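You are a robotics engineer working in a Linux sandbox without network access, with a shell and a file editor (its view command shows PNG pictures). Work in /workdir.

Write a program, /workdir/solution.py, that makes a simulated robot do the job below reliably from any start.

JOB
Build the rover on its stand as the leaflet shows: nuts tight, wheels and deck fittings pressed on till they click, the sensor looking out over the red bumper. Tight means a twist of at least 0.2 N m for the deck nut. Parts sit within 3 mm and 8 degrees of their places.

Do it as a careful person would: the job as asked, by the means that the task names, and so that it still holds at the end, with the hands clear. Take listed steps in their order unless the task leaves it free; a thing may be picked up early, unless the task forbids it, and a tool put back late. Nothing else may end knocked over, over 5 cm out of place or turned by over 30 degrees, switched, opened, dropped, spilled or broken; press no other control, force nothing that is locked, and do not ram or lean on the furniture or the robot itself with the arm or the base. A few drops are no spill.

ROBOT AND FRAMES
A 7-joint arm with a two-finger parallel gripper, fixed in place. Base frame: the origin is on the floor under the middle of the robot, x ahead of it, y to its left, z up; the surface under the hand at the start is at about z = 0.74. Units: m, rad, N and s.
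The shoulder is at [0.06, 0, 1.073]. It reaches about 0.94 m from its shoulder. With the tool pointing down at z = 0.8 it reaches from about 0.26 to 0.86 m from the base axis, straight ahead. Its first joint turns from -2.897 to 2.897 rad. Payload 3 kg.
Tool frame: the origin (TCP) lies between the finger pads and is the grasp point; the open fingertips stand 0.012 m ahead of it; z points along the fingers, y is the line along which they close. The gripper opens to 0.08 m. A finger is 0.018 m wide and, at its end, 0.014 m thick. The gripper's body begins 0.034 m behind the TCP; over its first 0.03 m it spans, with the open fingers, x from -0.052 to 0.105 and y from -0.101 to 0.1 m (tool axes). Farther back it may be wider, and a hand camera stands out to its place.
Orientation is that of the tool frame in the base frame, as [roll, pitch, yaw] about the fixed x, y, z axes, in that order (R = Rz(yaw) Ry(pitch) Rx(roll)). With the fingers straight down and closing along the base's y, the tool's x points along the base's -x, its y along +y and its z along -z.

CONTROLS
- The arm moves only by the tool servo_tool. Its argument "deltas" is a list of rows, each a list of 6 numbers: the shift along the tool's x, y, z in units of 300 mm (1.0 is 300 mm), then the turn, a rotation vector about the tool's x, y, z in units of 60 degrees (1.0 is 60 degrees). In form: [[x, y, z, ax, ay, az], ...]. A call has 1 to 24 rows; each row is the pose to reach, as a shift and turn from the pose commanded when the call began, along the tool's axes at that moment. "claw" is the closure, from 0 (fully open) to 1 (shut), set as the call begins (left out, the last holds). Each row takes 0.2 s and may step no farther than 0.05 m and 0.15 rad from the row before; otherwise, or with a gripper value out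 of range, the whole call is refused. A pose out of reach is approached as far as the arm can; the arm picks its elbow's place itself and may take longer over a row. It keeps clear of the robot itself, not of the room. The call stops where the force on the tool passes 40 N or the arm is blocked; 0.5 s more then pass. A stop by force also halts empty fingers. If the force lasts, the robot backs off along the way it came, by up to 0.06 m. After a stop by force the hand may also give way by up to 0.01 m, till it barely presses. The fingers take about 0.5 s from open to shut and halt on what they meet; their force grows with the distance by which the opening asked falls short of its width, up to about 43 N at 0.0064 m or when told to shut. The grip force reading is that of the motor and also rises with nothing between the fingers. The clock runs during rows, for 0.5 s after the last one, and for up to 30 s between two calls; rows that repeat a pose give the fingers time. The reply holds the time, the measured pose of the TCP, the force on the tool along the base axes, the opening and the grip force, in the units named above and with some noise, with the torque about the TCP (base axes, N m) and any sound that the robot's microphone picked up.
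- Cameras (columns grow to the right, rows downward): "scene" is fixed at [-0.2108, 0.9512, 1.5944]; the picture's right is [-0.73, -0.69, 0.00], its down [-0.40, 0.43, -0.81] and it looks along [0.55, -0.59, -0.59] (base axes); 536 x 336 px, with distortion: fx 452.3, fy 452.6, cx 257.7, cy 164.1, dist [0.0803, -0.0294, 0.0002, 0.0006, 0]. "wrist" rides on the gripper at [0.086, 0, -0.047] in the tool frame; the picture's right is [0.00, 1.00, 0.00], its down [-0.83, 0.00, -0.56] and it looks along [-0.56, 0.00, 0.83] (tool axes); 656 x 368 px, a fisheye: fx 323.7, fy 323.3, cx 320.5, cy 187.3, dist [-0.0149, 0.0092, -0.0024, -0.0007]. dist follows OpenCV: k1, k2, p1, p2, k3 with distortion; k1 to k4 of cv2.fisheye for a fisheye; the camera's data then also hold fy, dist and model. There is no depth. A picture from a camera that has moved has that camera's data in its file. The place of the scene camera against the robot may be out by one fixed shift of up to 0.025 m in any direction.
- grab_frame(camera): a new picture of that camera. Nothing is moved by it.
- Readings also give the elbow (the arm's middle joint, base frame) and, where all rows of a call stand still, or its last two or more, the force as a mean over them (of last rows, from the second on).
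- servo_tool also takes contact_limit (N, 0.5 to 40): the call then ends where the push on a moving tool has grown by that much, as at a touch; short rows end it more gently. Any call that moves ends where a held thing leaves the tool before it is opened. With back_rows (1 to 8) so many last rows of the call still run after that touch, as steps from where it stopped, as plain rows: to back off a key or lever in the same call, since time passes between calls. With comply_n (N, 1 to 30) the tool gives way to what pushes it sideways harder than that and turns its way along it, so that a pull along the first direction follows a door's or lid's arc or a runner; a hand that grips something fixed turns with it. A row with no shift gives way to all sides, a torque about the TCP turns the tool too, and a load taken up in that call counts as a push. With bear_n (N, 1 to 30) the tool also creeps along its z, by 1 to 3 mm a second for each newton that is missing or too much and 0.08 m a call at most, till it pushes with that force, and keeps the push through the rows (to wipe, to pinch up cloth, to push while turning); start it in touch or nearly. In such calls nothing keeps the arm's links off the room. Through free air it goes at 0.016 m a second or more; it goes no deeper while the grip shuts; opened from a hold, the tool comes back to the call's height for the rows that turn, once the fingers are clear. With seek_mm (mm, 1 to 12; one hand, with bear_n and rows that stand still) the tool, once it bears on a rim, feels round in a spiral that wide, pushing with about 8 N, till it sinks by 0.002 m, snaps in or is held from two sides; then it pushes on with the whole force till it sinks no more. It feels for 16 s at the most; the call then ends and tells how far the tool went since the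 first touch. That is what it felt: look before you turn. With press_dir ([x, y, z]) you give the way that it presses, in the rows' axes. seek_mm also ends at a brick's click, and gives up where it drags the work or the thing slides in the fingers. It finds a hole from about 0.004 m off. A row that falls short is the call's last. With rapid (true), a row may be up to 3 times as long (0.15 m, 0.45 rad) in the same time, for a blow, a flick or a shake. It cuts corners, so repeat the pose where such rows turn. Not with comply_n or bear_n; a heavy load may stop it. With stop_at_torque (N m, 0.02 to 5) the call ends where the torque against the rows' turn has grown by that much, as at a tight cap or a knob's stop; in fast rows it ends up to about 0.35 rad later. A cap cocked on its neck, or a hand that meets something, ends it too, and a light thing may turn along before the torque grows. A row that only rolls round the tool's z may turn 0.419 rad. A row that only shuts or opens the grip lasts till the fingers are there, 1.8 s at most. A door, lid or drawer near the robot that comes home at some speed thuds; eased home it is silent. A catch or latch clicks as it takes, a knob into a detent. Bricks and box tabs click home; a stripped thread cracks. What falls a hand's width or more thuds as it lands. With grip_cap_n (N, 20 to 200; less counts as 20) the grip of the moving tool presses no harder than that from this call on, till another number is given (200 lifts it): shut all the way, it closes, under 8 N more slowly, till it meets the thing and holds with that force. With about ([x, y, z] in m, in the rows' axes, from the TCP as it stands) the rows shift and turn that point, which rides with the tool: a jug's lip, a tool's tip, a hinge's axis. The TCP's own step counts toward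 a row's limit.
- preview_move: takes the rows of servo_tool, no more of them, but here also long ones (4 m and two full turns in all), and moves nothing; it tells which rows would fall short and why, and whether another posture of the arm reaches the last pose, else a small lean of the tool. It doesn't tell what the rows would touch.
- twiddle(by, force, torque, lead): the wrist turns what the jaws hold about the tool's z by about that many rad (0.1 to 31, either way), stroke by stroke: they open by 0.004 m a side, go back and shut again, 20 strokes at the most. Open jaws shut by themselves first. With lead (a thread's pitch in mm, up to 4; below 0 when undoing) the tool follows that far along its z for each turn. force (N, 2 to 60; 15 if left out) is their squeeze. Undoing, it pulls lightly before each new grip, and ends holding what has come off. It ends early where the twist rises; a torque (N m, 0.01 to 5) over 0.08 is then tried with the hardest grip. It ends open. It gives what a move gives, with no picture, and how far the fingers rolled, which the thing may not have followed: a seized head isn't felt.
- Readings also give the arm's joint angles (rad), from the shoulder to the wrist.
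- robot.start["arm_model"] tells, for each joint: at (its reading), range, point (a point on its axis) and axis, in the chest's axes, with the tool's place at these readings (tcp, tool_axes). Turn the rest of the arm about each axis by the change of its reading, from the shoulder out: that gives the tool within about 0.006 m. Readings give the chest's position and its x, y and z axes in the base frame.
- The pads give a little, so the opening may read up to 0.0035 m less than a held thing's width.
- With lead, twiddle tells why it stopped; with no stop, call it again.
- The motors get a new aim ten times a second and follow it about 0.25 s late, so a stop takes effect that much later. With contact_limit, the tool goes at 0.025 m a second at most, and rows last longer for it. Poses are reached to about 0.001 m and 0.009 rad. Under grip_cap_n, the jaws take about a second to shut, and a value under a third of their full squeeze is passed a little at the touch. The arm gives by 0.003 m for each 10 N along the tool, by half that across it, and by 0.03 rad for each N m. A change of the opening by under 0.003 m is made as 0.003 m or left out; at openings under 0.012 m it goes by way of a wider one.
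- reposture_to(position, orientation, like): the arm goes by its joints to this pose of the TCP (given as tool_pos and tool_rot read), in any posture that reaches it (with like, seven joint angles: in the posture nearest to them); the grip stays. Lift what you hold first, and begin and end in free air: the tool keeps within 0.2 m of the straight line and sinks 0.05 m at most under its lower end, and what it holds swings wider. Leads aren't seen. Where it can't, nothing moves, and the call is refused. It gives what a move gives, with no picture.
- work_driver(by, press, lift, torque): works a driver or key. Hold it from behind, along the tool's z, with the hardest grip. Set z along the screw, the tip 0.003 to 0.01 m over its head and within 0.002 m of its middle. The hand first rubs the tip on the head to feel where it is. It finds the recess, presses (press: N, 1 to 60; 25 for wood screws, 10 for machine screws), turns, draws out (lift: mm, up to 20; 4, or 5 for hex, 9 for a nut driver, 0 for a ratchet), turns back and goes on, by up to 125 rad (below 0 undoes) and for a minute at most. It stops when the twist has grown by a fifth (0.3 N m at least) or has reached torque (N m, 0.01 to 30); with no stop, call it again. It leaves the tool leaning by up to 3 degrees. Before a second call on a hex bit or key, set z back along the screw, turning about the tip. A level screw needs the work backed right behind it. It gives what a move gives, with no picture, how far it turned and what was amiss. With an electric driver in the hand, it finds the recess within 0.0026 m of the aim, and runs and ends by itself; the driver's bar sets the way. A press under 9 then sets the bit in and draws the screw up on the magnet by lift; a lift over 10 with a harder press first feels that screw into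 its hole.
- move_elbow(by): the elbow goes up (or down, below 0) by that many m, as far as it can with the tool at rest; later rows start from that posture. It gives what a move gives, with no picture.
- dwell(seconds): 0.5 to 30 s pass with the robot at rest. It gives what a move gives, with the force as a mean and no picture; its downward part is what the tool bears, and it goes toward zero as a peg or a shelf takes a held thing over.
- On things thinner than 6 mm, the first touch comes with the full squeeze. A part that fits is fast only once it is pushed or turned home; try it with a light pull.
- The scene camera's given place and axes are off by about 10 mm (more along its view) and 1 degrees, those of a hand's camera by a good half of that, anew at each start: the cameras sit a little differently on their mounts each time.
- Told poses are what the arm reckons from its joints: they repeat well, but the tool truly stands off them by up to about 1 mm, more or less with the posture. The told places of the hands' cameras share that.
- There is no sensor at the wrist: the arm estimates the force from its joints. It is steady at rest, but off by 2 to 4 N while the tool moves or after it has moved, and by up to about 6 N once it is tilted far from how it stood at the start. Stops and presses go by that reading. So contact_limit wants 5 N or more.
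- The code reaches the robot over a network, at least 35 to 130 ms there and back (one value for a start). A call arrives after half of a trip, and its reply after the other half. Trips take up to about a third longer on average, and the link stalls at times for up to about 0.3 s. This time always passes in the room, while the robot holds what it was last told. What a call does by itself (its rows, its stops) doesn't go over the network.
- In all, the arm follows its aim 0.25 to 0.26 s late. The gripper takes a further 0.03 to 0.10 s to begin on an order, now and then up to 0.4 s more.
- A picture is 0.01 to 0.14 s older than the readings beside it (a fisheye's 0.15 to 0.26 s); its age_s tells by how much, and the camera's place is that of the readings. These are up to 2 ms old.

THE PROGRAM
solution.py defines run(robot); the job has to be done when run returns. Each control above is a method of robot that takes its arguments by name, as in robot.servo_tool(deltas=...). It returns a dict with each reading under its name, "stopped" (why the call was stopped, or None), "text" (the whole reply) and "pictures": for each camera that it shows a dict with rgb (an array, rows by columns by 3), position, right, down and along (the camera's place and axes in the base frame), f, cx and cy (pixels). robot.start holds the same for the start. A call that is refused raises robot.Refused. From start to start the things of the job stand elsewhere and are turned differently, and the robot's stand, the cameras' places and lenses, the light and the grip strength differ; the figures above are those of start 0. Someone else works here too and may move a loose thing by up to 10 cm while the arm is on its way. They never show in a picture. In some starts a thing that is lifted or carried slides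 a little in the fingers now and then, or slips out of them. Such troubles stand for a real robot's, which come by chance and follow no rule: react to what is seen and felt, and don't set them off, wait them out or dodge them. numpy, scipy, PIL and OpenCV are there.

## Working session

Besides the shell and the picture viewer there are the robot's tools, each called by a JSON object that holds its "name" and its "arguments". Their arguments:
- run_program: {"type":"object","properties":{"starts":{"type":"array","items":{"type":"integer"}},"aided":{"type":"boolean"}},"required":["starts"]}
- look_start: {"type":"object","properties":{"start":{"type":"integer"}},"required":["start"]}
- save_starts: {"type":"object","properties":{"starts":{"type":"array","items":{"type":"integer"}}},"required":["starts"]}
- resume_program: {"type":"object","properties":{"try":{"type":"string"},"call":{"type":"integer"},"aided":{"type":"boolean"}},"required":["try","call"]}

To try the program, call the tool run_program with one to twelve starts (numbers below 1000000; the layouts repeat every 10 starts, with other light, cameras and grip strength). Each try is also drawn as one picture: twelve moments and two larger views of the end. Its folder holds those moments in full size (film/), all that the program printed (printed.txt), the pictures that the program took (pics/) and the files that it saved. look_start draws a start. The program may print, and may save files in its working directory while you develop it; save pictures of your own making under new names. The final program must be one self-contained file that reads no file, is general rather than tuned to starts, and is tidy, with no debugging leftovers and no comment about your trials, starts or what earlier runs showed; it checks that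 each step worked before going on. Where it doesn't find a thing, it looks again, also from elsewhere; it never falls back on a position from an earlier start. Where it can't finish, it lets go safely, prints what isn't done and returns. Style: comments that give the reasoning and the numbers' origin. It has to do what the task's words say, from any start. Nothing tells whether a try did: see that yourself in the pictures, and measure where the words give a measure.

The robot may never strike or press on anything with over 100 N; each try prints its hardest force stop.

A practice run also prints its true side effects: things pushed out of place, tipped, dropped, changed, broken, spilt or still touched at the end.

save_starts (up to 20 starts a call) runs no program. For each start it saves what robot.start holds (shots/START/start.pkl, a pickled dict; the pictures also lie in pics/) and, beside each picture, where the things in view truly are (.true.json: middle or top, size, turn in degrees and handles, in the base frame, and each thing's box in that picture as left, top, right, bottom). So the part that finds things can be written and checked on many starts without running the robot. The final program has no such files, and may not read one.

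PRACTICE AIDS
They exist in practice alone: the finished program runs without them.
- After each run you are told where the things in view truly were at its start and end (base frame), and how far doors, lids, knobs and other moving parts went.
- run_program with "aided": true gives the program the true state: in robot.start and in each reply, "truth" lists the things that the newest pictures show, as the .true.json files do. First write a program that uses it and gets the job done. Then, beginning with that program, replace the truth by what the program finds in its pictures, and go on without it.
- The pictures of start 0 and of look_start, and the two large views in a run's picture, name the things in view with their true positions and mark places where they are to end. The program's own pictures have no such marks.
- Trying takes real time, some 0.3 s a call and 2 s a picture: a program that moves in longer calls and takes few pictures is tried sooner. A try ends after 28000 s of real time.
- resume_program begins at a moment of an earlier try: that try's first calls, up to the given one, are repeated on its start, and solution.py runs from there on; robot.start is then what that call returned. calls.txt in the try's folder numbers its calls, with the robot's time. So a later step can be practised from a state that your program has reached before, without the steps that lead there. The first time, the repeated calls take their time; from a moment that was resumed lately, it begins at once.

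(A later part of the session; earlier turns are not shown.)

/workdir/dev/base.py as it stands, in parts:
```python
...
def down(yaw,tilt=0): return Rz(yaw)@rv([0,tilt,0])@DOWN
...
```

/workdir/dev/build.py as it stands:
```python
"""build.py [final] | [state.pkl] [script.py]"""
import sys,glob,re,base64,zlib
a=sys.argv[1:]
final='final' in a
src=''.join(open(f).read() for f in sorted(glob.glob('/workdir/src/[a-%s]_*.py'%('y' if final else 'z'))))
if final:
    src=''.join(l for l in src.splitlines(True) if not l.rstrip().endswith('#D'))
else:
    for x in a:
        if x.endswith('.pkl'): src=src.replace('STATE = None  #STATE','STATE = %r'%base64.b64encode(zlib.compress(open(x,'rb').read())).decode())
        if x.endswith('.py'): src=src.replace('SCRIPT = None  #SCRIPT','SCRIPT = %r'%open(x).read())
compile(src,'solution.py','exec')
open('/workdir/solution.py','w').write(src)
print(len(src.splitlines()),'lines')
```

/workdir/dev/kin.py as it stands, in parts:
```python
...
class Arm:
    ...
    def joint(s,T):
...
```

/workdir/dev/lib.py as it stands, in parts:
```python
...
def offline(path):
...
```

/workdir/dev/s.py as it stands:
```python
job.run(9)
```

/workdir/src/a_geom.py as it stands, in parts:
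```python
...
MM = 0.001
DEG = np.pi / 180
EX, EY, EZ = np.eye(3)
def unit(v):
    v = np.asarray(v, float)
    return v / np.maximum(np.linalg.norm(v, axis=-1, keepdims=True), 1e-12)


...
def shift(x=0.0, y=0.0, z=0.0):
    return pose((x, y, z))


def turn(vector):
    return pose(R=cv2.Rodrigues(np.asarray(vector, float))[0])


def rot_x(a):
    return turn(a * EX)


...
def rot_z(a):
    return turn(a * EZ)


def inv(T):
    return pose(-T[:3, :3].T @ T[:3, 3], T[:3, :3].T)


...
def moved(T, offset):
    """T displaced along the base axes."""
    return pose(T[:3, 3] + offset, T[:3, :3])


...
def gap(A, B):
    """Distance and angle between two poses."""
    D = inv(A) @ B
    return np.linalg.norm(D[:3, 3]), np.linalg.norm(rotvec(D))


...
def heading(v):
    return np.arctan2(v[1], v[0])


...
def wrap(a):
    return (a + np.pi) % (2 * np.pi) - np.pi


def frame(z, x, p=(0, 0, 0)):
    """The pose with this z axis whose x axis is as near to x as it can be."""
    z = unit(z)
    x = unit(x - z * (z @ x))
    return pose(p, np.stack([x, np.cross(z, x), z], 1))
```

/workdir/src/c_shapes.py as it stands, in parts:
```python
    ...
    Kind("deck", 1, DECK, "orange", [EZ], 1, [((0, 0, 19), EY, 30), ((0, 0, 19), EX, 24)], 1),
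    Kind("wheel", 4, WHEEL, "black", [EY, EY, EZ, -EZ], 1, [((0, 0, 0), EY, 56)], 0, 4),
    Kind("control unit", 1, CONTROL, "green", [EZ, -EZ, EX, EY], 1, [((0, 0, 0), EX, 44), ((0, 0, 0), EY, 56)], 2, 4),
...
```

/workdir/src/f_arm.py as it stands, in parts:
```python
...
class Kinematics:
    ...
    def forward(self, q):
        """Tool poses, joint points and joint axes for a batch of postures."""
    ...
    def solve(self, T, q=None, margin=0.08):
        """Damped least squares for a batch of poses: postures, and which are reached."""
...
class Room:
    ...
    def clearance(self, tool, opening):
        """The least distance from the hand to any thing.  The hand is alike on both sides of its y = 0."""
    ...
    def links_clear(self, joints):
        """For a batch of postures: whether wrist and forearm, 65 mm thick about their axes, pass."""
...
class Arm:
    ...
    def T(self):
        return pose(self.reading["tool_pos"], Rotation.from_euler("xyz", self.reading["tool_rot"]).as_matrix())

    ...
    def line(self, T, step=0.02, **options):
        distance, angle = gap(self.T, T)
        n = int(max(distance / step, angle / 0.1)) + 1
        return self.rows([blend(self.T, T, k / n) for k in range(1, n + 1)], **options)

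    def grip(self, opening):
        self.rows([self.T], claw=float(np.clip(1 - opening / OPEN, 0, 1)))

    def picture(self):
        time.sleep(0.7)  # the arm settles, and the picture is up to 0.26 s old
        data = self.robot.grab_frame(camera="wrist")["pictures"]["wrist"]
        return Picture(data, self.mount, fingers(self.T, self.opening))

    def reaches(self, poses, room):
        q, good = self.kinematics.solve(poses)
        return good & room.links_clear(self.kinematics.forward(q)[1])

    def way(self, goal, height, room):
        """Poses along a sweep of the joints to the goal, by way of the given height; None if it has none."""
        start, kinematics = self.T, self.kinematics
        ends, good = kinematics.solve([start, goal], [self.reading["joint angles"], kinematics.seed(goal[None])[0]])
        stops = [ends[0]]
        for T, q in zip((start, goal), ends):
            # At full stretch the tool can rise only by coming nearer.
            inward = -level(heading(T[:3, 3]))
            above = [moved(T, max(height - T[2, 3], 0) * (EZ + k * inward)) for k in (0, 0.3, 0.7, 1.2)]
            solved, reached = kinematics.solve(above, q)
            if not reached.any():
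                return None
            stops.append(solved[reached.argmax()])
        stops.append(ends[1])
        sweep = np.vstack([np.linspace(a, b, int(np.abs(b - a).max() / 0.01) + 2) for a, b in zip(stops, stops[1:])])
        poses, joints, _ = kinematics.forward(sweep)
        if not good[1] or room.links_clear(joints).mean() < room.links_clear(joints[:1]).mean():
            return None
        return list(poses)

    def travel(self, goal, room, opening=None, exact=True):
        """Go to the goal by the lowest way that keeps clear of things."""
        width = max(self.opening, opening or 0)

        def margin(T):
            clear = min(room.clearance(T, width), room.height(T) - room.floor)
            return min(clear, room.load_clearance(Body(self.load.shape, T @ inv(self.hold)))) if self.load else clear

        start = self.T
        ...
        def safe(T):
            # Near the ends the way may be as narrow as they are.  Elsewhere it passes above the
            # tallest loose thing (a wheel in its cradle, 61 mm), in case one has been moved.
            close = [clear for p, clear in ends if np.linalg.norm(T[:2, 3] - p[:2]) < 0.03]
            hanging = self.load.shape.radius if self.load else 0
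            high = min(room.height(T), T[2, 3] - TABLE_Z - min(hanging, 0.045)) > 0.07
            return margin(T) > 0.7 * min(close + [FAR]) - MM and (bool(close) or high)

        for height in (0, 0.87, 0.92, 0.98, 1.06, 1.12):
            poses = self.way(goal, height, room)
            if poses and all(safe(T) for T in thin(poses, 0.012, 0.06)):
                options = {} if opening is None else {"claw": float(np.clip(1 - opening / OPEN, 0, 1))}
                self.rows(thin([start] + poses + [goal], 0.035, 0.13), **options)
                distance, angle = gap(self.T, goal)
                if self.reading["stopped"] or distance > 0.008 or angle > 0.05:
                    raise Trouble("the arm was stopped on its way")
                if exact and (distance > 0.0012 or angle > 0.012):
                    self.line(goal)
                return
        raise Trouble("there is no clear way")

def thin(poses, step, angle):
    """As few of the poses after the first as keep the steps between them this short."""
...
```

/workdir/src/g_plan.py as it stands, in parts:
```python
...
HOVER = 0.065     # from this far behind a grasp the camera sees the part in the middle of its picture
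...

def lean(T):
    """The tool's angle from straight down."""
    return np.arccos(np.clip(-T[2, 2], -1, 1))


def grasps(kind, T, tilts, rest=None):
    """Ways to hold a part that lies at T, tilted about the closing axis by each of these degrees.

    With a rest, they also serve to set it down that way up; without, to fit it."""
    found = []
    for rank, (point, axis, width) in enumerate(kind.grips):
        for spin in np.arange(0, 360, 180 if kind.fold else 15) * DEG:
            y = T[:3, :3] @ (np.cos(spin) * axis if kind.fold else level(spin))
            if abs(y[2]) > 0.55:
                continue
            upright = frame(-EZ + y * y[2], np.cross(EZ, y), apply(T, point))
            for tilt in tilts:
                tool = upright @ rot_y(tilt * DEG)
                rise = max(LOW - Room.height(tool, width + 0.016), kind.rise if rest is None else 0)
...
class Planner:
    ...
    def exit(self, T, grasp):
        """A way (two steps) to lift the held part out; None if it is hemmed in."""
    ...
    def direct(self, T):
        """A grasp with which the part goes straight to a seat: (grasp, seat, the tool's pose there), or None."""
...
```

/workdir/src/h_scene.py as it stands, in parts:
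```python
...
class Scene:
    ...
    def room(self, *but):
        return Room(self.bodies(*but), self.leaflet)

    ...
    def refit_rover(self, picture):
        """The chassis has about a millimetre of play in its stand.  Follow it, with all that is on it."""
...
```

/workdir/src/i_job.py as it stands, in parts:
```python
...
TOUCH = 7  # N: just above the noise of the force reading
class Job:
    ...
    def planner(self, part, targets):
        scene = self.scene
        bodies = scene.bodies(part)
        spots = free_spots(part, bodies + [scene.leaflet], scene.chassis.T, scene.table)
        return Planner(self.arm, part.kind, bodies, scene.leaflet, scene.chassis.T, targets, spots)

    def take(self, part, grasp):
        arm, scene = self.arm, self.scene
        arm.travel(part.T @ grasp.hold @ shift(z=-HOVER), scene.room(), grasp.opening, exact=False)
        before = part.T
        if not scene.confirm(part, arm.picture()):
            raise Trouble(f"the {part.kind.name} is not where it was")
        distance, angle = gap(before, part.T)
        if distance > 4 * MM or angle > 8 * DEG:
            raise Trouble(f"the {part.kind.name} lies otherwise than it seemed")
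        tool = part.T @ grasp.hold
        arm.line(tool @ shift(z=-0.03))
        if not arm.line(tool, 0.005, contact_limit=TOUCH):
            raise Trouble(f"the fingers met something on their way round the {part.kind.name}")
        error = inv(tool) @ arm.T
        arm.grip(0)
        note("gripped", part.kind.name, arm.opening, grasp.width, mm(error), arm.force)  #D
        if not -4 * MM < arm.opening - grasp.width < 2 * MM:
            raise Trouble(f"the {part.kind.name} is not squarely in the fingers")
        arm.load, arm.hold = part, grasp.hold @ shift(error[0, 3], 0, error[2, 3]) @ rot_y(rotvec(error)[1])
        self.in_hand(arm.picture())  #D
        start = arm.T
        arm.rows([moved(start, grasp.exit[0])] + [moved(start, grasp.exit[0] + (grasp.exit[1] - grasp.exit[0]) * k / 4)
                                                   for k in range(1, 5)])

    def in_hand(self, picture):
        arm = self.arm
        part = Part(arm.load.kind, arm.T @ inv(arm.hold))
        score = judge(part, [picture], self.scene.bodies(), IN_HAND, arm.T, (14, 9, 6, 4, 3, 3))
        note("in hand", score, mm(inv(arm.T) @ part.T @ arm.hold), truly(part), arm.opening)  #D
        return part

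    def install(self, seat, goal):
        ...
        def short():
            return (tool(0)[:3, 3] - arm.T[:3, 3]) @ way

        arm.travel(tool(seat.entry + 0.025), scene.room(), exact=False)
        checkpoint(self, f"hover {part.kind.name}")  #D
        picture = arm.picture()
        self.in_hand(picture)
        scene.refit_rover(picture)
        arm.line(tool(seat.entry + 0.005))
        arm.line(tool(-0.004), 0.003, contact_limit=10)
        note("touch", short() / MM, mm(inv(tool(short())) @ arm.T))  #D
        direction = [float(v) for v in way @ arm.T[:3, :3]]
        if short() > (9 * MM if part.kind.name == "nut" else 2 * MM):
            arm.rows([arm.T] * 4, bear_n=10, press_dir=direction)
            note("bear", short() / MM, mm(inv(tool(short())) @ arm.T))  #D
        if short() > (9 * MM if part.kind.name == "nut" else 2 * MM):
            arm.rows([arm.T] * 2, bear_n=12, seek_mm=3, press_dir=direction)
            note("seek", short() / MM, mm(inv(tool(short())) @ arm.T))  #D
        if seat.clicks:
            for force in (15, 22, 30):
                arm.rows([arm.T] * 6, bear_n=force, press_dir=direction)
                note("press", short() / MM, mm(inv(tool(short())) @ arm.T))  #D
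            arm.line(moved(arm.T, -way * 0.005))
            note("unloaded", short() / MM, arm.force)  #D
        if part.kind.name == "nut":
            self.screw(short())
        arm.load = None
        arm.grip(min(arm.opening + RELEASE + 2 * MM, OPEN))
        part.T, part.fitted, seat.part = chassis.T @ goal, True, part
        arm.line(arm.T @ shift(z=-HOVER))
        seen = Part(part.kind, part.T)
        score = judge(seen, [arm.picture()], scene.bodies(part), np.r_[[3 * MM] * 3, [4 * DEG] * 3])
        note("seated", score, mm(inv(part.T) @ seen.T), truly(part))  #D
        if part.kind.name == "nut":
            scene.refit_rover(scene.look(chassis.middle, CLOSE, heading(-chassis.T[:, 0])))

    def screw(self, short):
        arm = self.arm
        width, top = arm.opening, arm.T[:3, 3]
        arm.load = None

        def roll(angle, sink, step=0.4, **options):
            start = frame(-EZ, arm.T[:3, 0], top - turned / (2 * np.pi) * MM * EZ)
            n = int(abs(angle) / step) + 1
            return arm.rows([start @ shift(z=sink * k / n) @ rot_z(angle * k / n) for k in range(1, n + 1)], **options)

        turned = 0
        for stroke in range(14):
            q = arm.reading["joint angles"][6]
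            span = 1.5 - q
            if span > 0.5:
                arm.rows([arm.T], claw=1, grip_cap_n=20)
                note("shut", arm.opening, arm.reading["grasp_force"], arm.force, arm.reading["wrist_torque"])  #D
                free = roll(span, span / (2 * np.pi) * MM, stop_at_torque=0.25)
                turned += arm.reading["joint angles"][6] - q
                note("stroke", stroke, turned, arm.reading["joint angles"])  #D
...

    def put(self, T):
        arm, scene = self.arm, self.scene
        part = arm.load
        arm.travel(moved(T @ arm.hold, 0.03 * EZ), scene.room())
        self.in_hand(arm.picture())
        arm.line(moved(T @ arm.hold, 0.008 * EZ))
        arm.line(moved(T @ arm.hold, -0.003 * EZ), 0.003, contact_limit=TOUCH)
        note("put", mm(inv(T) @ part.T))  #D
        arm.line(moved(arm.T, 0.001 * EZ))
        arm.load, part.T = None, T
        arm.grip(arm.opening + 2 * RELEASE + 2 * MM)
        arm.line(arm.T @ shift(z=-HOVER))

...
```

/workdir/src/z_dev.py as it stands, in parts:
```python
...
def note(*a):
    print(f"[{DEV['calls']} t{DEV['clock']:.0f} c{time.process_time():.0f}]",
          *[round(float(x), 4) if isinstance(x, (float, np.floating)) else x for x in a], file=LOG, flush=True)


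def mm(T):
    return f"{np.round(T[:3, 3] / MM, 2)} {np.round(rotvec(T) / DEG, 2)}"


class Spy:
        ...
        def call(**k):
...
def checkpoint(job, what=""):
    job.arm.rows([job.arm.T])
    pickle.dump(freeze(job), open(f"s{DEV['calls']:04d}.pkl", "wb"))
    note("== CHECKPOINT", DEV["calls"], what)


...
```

```bash
cd /workdir && python3 - <<'E'
s=open('src/f_arm.py').read()
a=s.index("    def way(self");b=s.index("    def travel(")
s=s[:a]+'''    def ways(self, goal):
        """Ways to the goal, the lowest first: up, round the robot's axis, and down."""
        a, b = polar(self.T), polar(goal)
        # The wrist has to roll the way that its last joint's range allows, which may be the long way.
        roll = self.reading["joint angles"][6] - self.kinematics.solve([goal])[0][0, 6]
        b[5] = a[5] + roll + wrap(b[5] - a[5] - roll)
        # At full stretch the tool can rise only by coming nearer.
        for height, reach in [(0, 1)] + list(itertools.product((0.87, 0.92, 0.98, 1.06, 1.12), (1, 0.78, 0.7))):
            stops = [a] + [np.r_[p[0], min(p[1], reach), max(p[2], height), p[3:]] for p in (a, b)] + [b]
            if reach == 1 or reach < max(a[1], b[1]):
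                yield [from_polar(p) for u, v in zip(stops, stops[1:])
                       for p in np.linspace(u, v, int(np.linalg.norm((v - u) * [0.8, 1, 1, 0.2, 0.2, 0.2]) / 0.01) + 2)]

'''+s[b:]
s=s.replace('''        for height in (0, 0.87, 0.92, 0.98, 1.06, 1.12):
            poses = self.way(goal, height, room)
            if poses and all(safe(T) for T in thin(poses, 0.012, 0.06)):
''','''        for poses in self.ways(goal):
            rows = thin(poses, 0.04, 0.135)
            if all(safe(T) for T in poses) and self.reaches(rows[2:], room).all():
''')
s=s.replace("self.rows(thin([start] + poses + [goal], 0.035, 0.13), **options)","self.rows(rows, **options)")
s=s.replace('''        q, good = self.kinematics.solve(poses)
        return good & room.links_clear(self.kinematics.forward(q)[1])
''','''        """Which of the poses the arm reaches with its elbow up and its links clear of things."""
        if not len(poses):
            return np.zeros(0, bool)
        q, good = self.kinematics.solve(poses)
        return good & (np.abs(q[:, 2]) < 0.8) & room.links_clear(self.kinematics.forward(q)[1])
''')
s+='''

def lean(T):
    """The tool's angle from straight down."""
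    return np.arccos(np.clip(-T[2, 2], -1, 1))


def polar(T):
    """A tool pose about the robot's axis: azimuth, radius, height, lean (two numbers) and roll."""
    azimuth = heading(T[:3, 3])
    local = rot_z(-azimuth) @ T
    swing = unit(np.cross(-EZ, local[:3, 2])) * lean(T)
    return np.r_[azimuth, local[0, 3], local[2, 3], swing[:2], heading((turn(-swing) @ local)[:, 0])]


def from_polar(p):
    return rot_z(p[0]) @ shift(p[1], 0, p[2]) @ turn([p[3], p[4], 0]) @ rot_z(p[5]) @ rot_x(np.pi)
'''
open('src/f_arm.py','w').write(s)
s=open('src/g_plan.py').read()
s=s.replace('''def lean(T):
    """The tool's angle from straight down."""
    return np.arccos(np.clip(-T[2, 2], -1, 1))


''','')
open('src/g_plan.py','w').write(s)
s=open('src/c_shapes.py').read()
s=s.replace("[((0, 0, 0), EY, 56)], 0, 4),","[((0, 0, 0), EY, 56)], 0, 7),")
open('src/c_shapes.py','w').write(s)

s=open('src/i_job.py').read()
a=s.index("        turned = 0\n        for stroke");b=s.index("    def put(self")
s=s[:a]+'''        def joint():
            return arm.reading["joint angles"][6]

        def test(torque):
            arm.grip(width + 9 * MM)
            roll(min(0.6 - joint(), -0.3), 0)
            roll(0.2, 0)
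            arm.rows([arm.T], claw=1, grip_cap_n=200)
            q = joint()
            note("shut", arm.opening, arm.reading["grasp_force"], arm.force, arm.reading["wrist_torque"])  #D
            free = roll(0.39, 0, 0.02, stop_at_torque=torque)
            note("test", torque, joint() - q)  #D
            return not free

        turned = 0
        for stroke in range(14):
            q = joint()
            span = 1.6 - q
            if span > 0.5:
                arm.rows([arm.T], claw=1, grip_cap_n=20)
                roll(span, span / (2 * np.pi) * MM)
                turned = min(turned + joint() - q, short / MM * 2 * np.pi)
                note("stroke", stroke, turned, arm.reading["joint angles"], arm.force, arm.reading["wrist_torque"])  #D
                if turned > (short / MM - 1) * 2 * np.pi and test(0.4):
                    break
            arm.grip(width + 9 * MM)
            roll(-3.1 - joint(), 0)
        if self.steps[4][0].part or self.steps[4][1].part:
            for torque in (0.4, 0.55, 0.7, 0.9, 1.2, 2):
                test(torque)
                self.scene.refit_rover(arm.picture())  #D

'''+s[b:]
a=s.index("        arm.line(tool(-0.004), 0.003, contact_limit=10)");b=s.index("        if part.kind.name == \"nut\":\n            self.screw")
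s=s[:a]+'''        arm.line(tool(-0.006), 0.003, contact_limit=10)
        note("touch", short() / MM, mm(inv(tool(short())) @ arm.T))  #D
        snapped = "heard" in arm.reading["text"]
        direction = [float(v) for v in way @ arm.T[:3, :3]]
        if seat.clicks and not snapped and short() < seat.entry - 2 * MM:
            for force in (18, 30):
                arm.line(tool(-0.014), 0.002, contact_limit=force)
                note("press", force, short() / MM, mm(inv(tool(short())) @ arm.T))  #D
                snapped = "heard" in arm.reading["text"]
                if snapped:
                    break
        if not snapped and short() > (9 * MM if part.kind.name == "nut" else 2 * MM):
            arm.rows([arm.T] * 2, bear_n=25 if seat.clicks else 12, seek_mm=3, press_dir=direction)
            note("seek", short() / MM, mm(inv(tool(short())) @ arm.T))  #D
        if -arm.force @ way > 6:
            arm.line(moved(arm.T, way * (arm.force @ way) * 0.35 * MM))
            note("unloaded", short() / MM, arm.force)  #D
'''+s[b:]
s=s.replace("        arm.load = None\n        arm.grip(min(","        checkpoint(self, 'in')  #D\n        arm.load = None\n        arm.grip(min(")
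open('src/i_job.py','w').write(s)
E
cat > dev/t13.py <<'E'
exec(open('dev/lib.py').read())
job=offline('runs/012_start0/p0460.pkl');arm,sc=job.arm,job.scene
print(mm(inv(arm.T)@from_polar(polar(arm.T))))
part=arm.load;arm.load=None
g,seat,tool=job.planner(part,[z for z in job.steps[5] if not z.part]).direct(part.T)
arm.load=part
arm.reading['tool_pos']=list(np.array(arm.reading['tool_pos'])+[0,0,0.068])
goal=moved(tool,-sc.chassis.T[:3,:3]@seat.way*(seat.entry+0.025));room=sc.room()
print(mm(goal),lean(goal)/DEG,room.clearance(goal,0.055),arm.kinematics.solve([goal]))
def rows(P,**k): print(len(P),np.array([T[:3,3] for T in P]).T, [round(gap(a,b)[1],2) for a,b in zip([arm.T]+P,P)]);sys.exit()
arm.rows=rows;t=time.time()
arm.travel(goal,room)
E
python3 dev/t13.py;  python3 dev/build.py runs/010_start0/s0304.pkl dev/s.py
```

```text
[0. 0. 0.] [-0. -0.  0.]
[393.55  82.89 811.91] [-126.3   128.14   -0.11] 0.10148029544378549 0.016959762089116495 (array([[ 0.244,  0.075, -0.001,  2.888, -0.001,  0.177, -1.311]]), array([ True]))
9 [[ 0.439  0.441  0.439  0.433  0.425  0.414  0.4    0.394  0.394]
 [-0.147 -0.108 -0.07  -0.033  0.003  0.037  0.07   0.083  0.083]
 [ 0.87   0.87   0.87   0.87   0.87   0.87   0.87   0.841  0.812]] [np.float64(0.01), np.float64(0.02), np.float64(0.02), np.float64(0.02), np.float64(0.02), np.float64(0.02), np.float64(0.02), np.float64(0.01), np.float64(0.0)]
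1777 lines
```

{"name": "resume_program", "arguments": {"try": "010_start0", "call": 304, "aided": true}}

```text
start 0: the program ran to its end; ended at 703 s after 116 calls; force stops 0; side effects: rover nut1 is still touched; picture: runs/013_start0/film.png
truly, at the start (base frame, m): power pack middle [0.572, 0.292, 0.749], turned -106.0 degrees; drive motor middle [0.453, 0.334, 0.751], turned 4.0 degrees; drive motor middle [0.331, 0.385, 0.751], turned 172.0 degrees; drive motor middle [0.312, 0.313, 0.751], turned 19.0 degrees; drive motor middle [0.537, 0.397, 0.751], turned 173.0 degrees; rover deck middle [0.481, -0.001, 0.75], turned -89.0 degrees; spacer middle [0.448, 0.245, 0.751], turned -12.0 degrees; spacer middle [0.448, 0.537, 0.751], turned -49.0 degrees; rover wheel middle [0.524, 0.487, 0.773], turned 30.0 degrees; rover wheel middle [0.434, -0.176, 0.773], turned 8.0 degrees; rover wheel middle [0.61, 0.537, 0.773], turned 30.0 degrees; rover wheel middle [0.533, -0.163, 0.773], turned 8.0 degrees; deck nut middle [0.549, -0.097, 0.747], turned -8.0 degrees; beacon light middle [0.29, 0.238, 0.748], turned 14.0 degrees; deck nut middle [0.451, -0.256, 0.747], turned -37.0 degrees; beacon light middle [0.456, -0.106, 0.748], turned -161.0 degrees
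truly, at the end (base frame, m): drive motor middle [0.495, 0.228, 0.805], turned 179.0 degrees; drive motor middle [0.415, 0.133, 0.805], turned -1.0 degrees; drive motor middle [0.417, 0.229, 0.805], turned -1.0 degrees; rover deck middle [0.443, 0.181, 0.826], turned -92.0 degrees; rover wheel middle [0.524, 0.487, 0.773], turned 30.0 degrees; rover wheel middle [0.434, -0.176, 0.773], turned 8.0 degrees; rover wheel middle [0.61, 0.537, 0.773], turned 30.0 degrees; rover wheel middle [0.533, -0.163, 0.773], turned 8.0 degrees; deck nut middle [0.507, 0.179, 0.827], turned -96.0 degrees; beacon light middle [0.29, 0.238, 0.748], turned 14.0 degrees; deck nut middle [0.403, 0.182, 0.828], turned -33.0 degrees; beacon light middle [0.456, -0.106, 0.748], turned -161.0 degrees; distance sensor middle [0.397, 0.11, 0.751], turned 174.0 degrees; rover chassis middle [0.455, 0.18, 0.812], turned -91.0 degrees; leaflet middle [0.769, 0.113, 0.873], turned -93.0 degrees; wheel cradle middle [0.483, -0.17, 0.745], turned -82.0 degrees
 in test
    roll(0.2, 0)
    ~~~~^^^^^^^^
  File "solution.py", line 1594, in roll
    return arm.rows([start @ shift(z=sink * k / n) @ rot_z(angle * k / n) for k in range(1, n + 1)], **options)
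           ~~~~~~~~^^^^^^^^^^^^^^^^^^^^^^^^^^^^^^^^^^^^^^^^^^^^^^^^^^^^^^^^^^^^^^^^^^^^^^^^^^^^^^^^^^^^^^^^^^^^
  File "solution.py", line 1010, in rows
    reply = self.call("servo_tool", deltas=deltas, **options)
  File "solution.py", line 997, in call
    raise Trouble(f"{control} was refused: {refusal}")
<run_path>.Trouble: servo_tool was refused: row 1 steps farther than a row can; nothing moved
```

```bash
cd /workdir && cut -c1-260 runs/013_start0/log.txt | grep -v "deltas=1 claw\|CHECKPOINT.*hover\| in$" | head -190
```

```text
[306 t497 c3] confirm nut [0.46] [ 0.12 -0.53  0.  ] [-0.    0.   -3.23] truth deck nut off [0.7 1.3 0.5] yaw -8.0 tilt 0
[309 t502 c3] gripped nut 0.0246 0.0255 [-0.3  -0.55 -0.28] [-0.09 -0.11  0.04] [ 0.5 -1.1  1.3]
[310 t502 c3] in hand 0.4775 [-1.04 -0.36 -0.1 ] [ 0.02 -0.41 -0.  ] truth deck nut off [-0.2  1.8  0.4] yaw -9.0 tilt 0 0.0246
[314 t508 c3] in hand 0.2874 [-0.65  0.08 -0.13] [ 0.02 -0.13  0.  ] truth deck nut off [0.4 0.6 0.5] yaw -68.0 tilt 0 0.0246
[314 t508 c3] rover 0.8488 187.3855 [ 0.66 -0.21  0.  ] [ 0.    0.   -0.12] truth rover deck off [0.2 1.1 0.1] yaw -90.0 tilt 0
[316 t512 c3]     servo_tool deltas=9 contact_limit=10 F [0.6, -1.8, 3.1] M [0.07, -0.2, 0.06] w 0.0246 ['stopped in row 7: TOUCH']
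[316 t512 c3] touch 6.2196 [-0.48 -0.02  0.  ] [-0.09 -0.07  0.03]
[318 t514 c3] stroke 0 2.049 [0.511, 0.244, -0.117, 2.457, 0.054, 0.447, 1.471] [-0.4 -2.5  1.9] [0.25, -0.12, 0.13]
[322 t522 c3] stroke 1 6.13 [0.463, 0.243, -0.072, 2.461, 0.038, 0.438, 1.297] [-0.9 -4.   3.2] [0.14, -0.14, 0.08]
[326 t530 c4] stroke 2 10.193 [0.473, 0.246, -0.08, 2.461, 0.054, 0.435, 1.276] [-1.9 -3.3 -0.8] [0.12, -0.48, -0.06]
[330 t538 c4] stroke 3 14.292 [0.475, 0.25, -0.082, 2.457, 0.031, 0.438, 1.312] [-0.8 -4.6  2.6] [0.12, -0.3, 0.18]
[334 t546 c4] stroke 4 18.384 [0.49, 0.248, -0.096, 2.461, 0.052, 0.433, 1.292] [ 1.2 -1.6 -0.1] [-0.19, 0.05, 0.05]
[338 t554 c4] stroke 5 22.467 [0.503, 0.251, -0.108, 2.457, 0.059, 0.433, 1.29] [ 0.1 -2.5  4.5] [0.07, -0.07, -0.01]
[342 t562 c4] stroke 6 26.564 [0.508, 0.253, -0.112, 2.459, 0.058, 0.433, 1.297] [-1.  -2.3  1.3] [0.13, -0.34, 0.11]
[346 t570 c4] stroke 7 30.636 [0.508, 0.255, -0.112, 2.459, 0.063, 0.429, 1.285] [-0.3 -2.6  1.2] [0.0, -0.25, 0.04]
[350 t578 c4] stroke 8 34.664 [0.485, 0.257, -0.093, 2.459, 0.051, 0.428, 1.269] [-1.7 -2.1  0.8] [0.07, -0.32, 0.08]
[354 t581 c4] shut 0.0244 43.1 [-0.9 -1.5  1.2] [0.03, -0.17, 0.06]
[355 t586 c4]     servo_tool deltas=20 stop_at_torque=0.4 F [-0.2, -1.0, 2.8] M [-0.05, -0.16, 0.19] w 0.0244 []
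[355 t586 c4] test 0.4 0.367
[359 t594 c4] stroke 9 38.701 [0.501, 0.258, -0.106, 2.456, 0.082, 0.431, 1.251] [-2.3 -4.7  1.4] [0.2, -0.05, 0.33]
[363 t598 c4] shut 0.0249 42.8 [ 0.7 -4.2  0.9] [0.25, -0.04, 0.23]
[364 t599 c4]     servo_tool deltas=20 stop_at_torque=0.4 F [1.1, -1.8, 1.9] M [0.2, -0.2, 0.25] w 0.0249 ['stopped in row 3: the torque grew by the amount asked; the commanded pose is now the measured one']
[364 t599 c4] test 0.4 0.024
[368 t602 c4] seated 0.2233 [0.04 0.76 0.96] [-0.08 -0.23 -0.01] truth deck nut off [-0.8  1.   0.2] yaw -95.0 tilt 0
[370 t605 c4] rover 0.911 247.5078 [-0.91 -0.32 -0.  ] [ 0.    0.   -1.06] truth rover deck off [0.1 0.6 0.1] yaw -91.0 tilt 0
[371 t607 c4] == CHECKPOINT 371 nut
[373 t610 c5] confirm nut [0.43] [-0.08 -0.8   0.  ] [ 0.    0.   -2.93] truth deck nut off [0.1 0.2 0.5] yaw -37.0 tilt 0
[376 t615 c5] gripped nut 0.0249 0.0255 [-0.84  0.66  0.92] [-0.03  0.52 -0.08] [ 0.  -1.5  2. ]
[377 t615 c5] in hand 0.6152 [-0.42 -0.02 -0.21] [-0.05 -0.12 -0.  ] truth deck nut off [-0.   0.8  0.6] yaw -38.0 tilt 0 0.0249
[381 t622 c6] in hand 0.2897 [-0.24 -0.29 -0.11] [-0.07  0.42 -0.  ] truth deck nut off [0.3 0.4 0.4] yaw -22.0 tilt 0 0.0249
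[381 t622 c6] rover 0.7544 236.6122 [ 0.29 -0.2   0.  ] [ 0.    0.   -0.07] truth rover deck off [-0.2  0.9  0.1] yaw -91.0 tilt 0
[383 t626 c6]     servo_tool deltas=9 contact_limit=10 F [-0.7, -1.4, 2.6] M [-0.06, -0.27, 0.09] w 0.0249 ['stopped in row 6: TOUCH']
[383 t626 c6] touch 6.9029 [ 0.96 -0.21  0.01] [ 0.01 -0.03 -0.36]
[385 t628 c6] stroke 0 2.359 [0.511, 0.052, -0.024, 2.761, -0.005, 0.332, 1.581] [ 0.4 -9.5  2.5] [0.14, -0.35, 0.15]
[389 t637 c6] stroke 1 7.037 [0.456, 0.054, 0.031, 2.763, -0.01, 0.326, 1.592] [ 0.9 -8.4  1.6] [0.11, -0.4, 0.07]
[393 t646 c6] stroke 2 11.639 [0.415, 0.056, 0.072, 2.763, 0.005, 0.325, 1.546] [  2.6 -12.4   3.8] [0.25, -0.45, -0.02]
[397 t655 c6] stroke 3 16.217 [0.386, 0.059, 0.101, 2.761, -0.019, 0.321, 1.553] [  4.4 -14.2   0.5] [0.28, -0.27, -0.06]
[401 t664 c6] stroke 4 20.788 [0.379, 0.061, 0.106, 2.763, -0.007, 0.316, 1.532] [  3.  -10.    3.8] [-0.13, -0.19, -0.11]
[405 t673 c6] stroke 5 25.344 [0.374, 0.066, 0.108, 2.761, -0.03, 0.314, 1.538] [  6.6 -14.3   2.8] [-0.05, -0.04, 0.11]
[409 t682 c6] stroke 6 29.935 [0.375, 0.065, 0.108, 2.761, -0.012, 0.318, 1.545] [  7.2 -14.9   1.6] [-0.09, -0.12, 0.05]
[413 t691 c6] stroke 7 34.455 [0.379, 0.073, 0.11, 2.759, -0.021, 0.314, 1.52] [  4.3 -15.7   1. ] [0.14, 0.08, 0.09]
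[417 t701 c6] stroke 8 38.977 [0.382, 0.072, 0.105, 2.759, -0.021, 0.316, 1.52] [  0.  -12.4   2.2] [0.07, -0.16, 0.2]
[420 t703 c6] Traceback (most recent call last):
  File "solution.py", line 995, in call
    self.reading = getattr(self.robot, control)(**arguments)
                   ~~~~~~~~~~~~~~~~~~~~~~~~~~~~^^^^^^^^^^^^^
  File "solution.py", line 1693, in call
    r = getattr(self._r, name)(**k)
           ~~~~~~~~~~~~^^
Refused: row 1 steps farther than a row can; nothing moved

During handling of the above exception, another exception occurred:

Traceback (most recent call last):
  File "solution.py", line 1771, in run
    exec(SCRIPT, {**globals(), "job": job, "arm": job.arm, "scene": job.scene})
    ~~~~^^^^^^^^^^^^^^^^^^^^^^^^^^^^^^^^^^^^^^^^^^^^^^^^^^^^^^^^^^^^^^^^^^^^^^^
  File "<string>", line 1, in <module>
  File "solution.py", line 1663, in run
    self.advance(step)
    ~~~~~~~~~~~~^^^^^^
  File "solution.py", line 1650, in advance
    return self.install(seat, goal)
           ~~~~~~~~~~~~^^^^^^^^^^^^
  File "solution.py", line 1574, in install
    self.screw(short())
    ~~~~~~~~~~^^^^^^^^^
  File "solution.py", line 1619, in screw
    if turned > (short / MM - 1) * 2 * np.pi and test(0.4):
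                                                 ~~~~^^^^^
  File "solution.py", line 1602, in test
    roll(0.2, 0)
    ~~~~^^^^^^^^
  File "solution.py", line 1594, in roll
    return arm.rows([start @ shift(z=sink * k / n) @ rot_z(angle * k / n) for k in range(1, n + 1)], **options)
           ~~~~~~~~^^^^^^^^^^^^^^^^^^^^^^^^^^^^^^^^^^^^^^^^^^^^^^^^^^^^^^^^^^^^^^^^^^^^^^^^^^^^^^^^^^^^^^^^^^^^
  File "solution.py", line 1010, in rows
    reply = self.call("servo_tool", deltas=deltas, **options)
  File "solution.py", line 997, in call
    raise Trouble(f"{control} was refused: {refusal}")
<run_path>.Trouble: servo_tool was refused: row 1 steps farther than a row can; nothing moved

[420 t703 c6] end; pictures 8
```

```bash
cd /workdir && python3 - <<'E'
s=open('src/i_job.py').read()
a=s.index("    def screw(self");b=s.index("    def put(self")
s=s[:a]+'''    def screw(self, axis):
        arm = self.arm
        width = arm.opening
        arm.load = None
        arm.grip(width + 9 * MM)
        arm.line(frame(-EZ, arm.T[:3, 0], np.r_[axis[:2], arm.T[2, 3]]))
        for _ in range(4):
            reply = arm.call("twiddle", by=31, force=20, torque=0.45, lead=1)
            note("twiddle", arm.T[:3, 3], reply["joint angles"])  #D
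            if "torque asked" in reply["text"]:
                break
        arm.rows([arm.T @ rot_z(-0.14 * k) for k in range(1, 6)])
        arm.rows([arm.T @ rot_z(0.1 * k) for k in range(1, 3)])
        arm.grip(0)
        for d in [0.012] * 6 + [0.03] * 4 + [0.1] * 3:
            r = arm.call("servo_tool", deltas=[[0, 0, 0, 0, 0, d / (60 * DEG)]] * 3)
            note("curve", d, r["joint angles"][6], r["wrist_torque"], r["force"], r["grip_width"])  #D

'''+s[b:]
s=s.replace("self.screw(short())","self.screw((chassis.T @ goal)[:3, 3])")
s=s.replace('''        arm.line(tool @ shift(z=-0.03))
        if not arm.line(tool, 0.005, contact_limit=TOUCH):''','''        if not arm.rows([tool @ shift(z=-back) for back in np.linspace(HOVER - 0.005, 0, 13)], contact_limit=TOUCH):''')
s=s.replace("        self.in_hand(arm.picture())  #D\n","")
open('src/i_job.py','w').write(s)
E
python3 dev/build.py runs/013_start0/s0371.pkl dev/s.py
```

```text
1751 lines
```

{"name": "resume_program", "arguments": {"try": "013_start0", "call": 371, "aided": true}}

```text
start 0: the program ran to its end; ended at 1067 s after 178 calls; force stops 0; side effects: none; picture: runs/014_start0/film.png
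truly, at the start (base frame, m): power pack middle [0.572, 0.292, 0.749], turned -106.0 degrees; drive motor middle [0.453, 0.334, 0.751], turned 4.0 degrees; drive motor middle [0.331, 0.385, 0.751], turned 172.0 degrees; drive motor middle [0.312, 0.313, 0.751], turned 19.0 degrees; drive motor middle [0.537, 0.397, 0.751], turned 173.0 degrees; rover deck middle [0.481, -0.001, 0.75], turned -89.0 degrees; spacer middle [0.448, 0.245, 0.751], turned -12.0 degrees; spacer middle [0.448, 0.537, 0.751], turned -49.0 degrees; rover wheel middle [0.524, 0.487, 0.773], turned 30.0 degrees; rover wheel middle [0.434, -0.176, 0.773], turned 8.0 degrees; rover wheel middle [0.61, 0.537, 0.773], turned 30.0 degrees; rover wheel middle [0.533, -0.163, 0.773], turned 8.0 degrees; deck nut middle [0.549, -0.097, 0.747], turned -8.0 degrees; beacon light middle [0.29, 0.238, 0.748], turned 14.0 degrees; deck nut middle [0.451, -0.256, 0.747], turned -37.0 degrees; beacon light middle [0.456, -0.106, 0.748], turned -161.0 degrees
truly, at the end (base frame, m): drive motor middle [0.492, 0.131, 0.805], turned 178.0 degrees; drive motor middle [0.495, 0.227, 0.805], turned 179.0 degrees; drive motor middle [0.414, 0.133, 0.805], turned -1.0 degrees; drive motor middle [0.417, 0.229, 0.805], turned -2.0 degrees; rover deck middle [0.443, 0.181, 0.826], turned -92.0 degrees; rover wheel middle [0.399, 0.248, 0.805], turned 3.0 degrees; rover wheel middle [0.511, 0.113, 0.805], turned 3.0 degrees; rover wheel middle [0.514, 0.244, 0.805], turned 3.0 degrees; rover wheel middle [0.395, 0.116, 0.805], turned 3.0 degrees; deck nut middle [0.507, 0.179, 0.827], turned -96.0 degrees; beacon light middle [0.29, 0.238, 0.748], turned 14.0 degrees; deck nut middle [0.403, 0.182, 0.827],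 turned -59.0 degrees; beacon light middle [0.361, 0.221, 0.832], turned 4.0 degrees; control unit middle [0.455, 0.18, 0.831], turned 88.0 degrees; distance sensor middle [0.397, 0.11, 0.751], turned 174.0 degrees; rover chassis middle [0.455, 0.18, 0.812], turned -91.0 degrees
^^^^^^^^^^^
  File "<string>", line 1, in <module>
  File "solution.py", line 1637, in run
    self.advance(step)
    ~~~~~~~~~~~~^^^^^^
  File "solution.py", line 1627, in advance
    self.take(part, plan[0])
    ~~~~~~~~~^^^^^^^^^^^^^^^
  File "solution.py", line 1509, in take
    arm.travel(part.T @ grasp.hold @ shift(z=-HOVER), scene.room(), grasp.opening, exact=False)
    ~~~~~~~~~~^^^^^^^^^^^^^^^^^^^^^^^^^^^^^^^^^^^^^^^^^^^^^^^^^^^^^^^^^^^^^^^^^^^^^^^^^^^^^^^^^
  File "solution.py", line 1079, in travel
    raise Trouble("there is no clear way")
<run_path>.Trouble: there is no clear way
```

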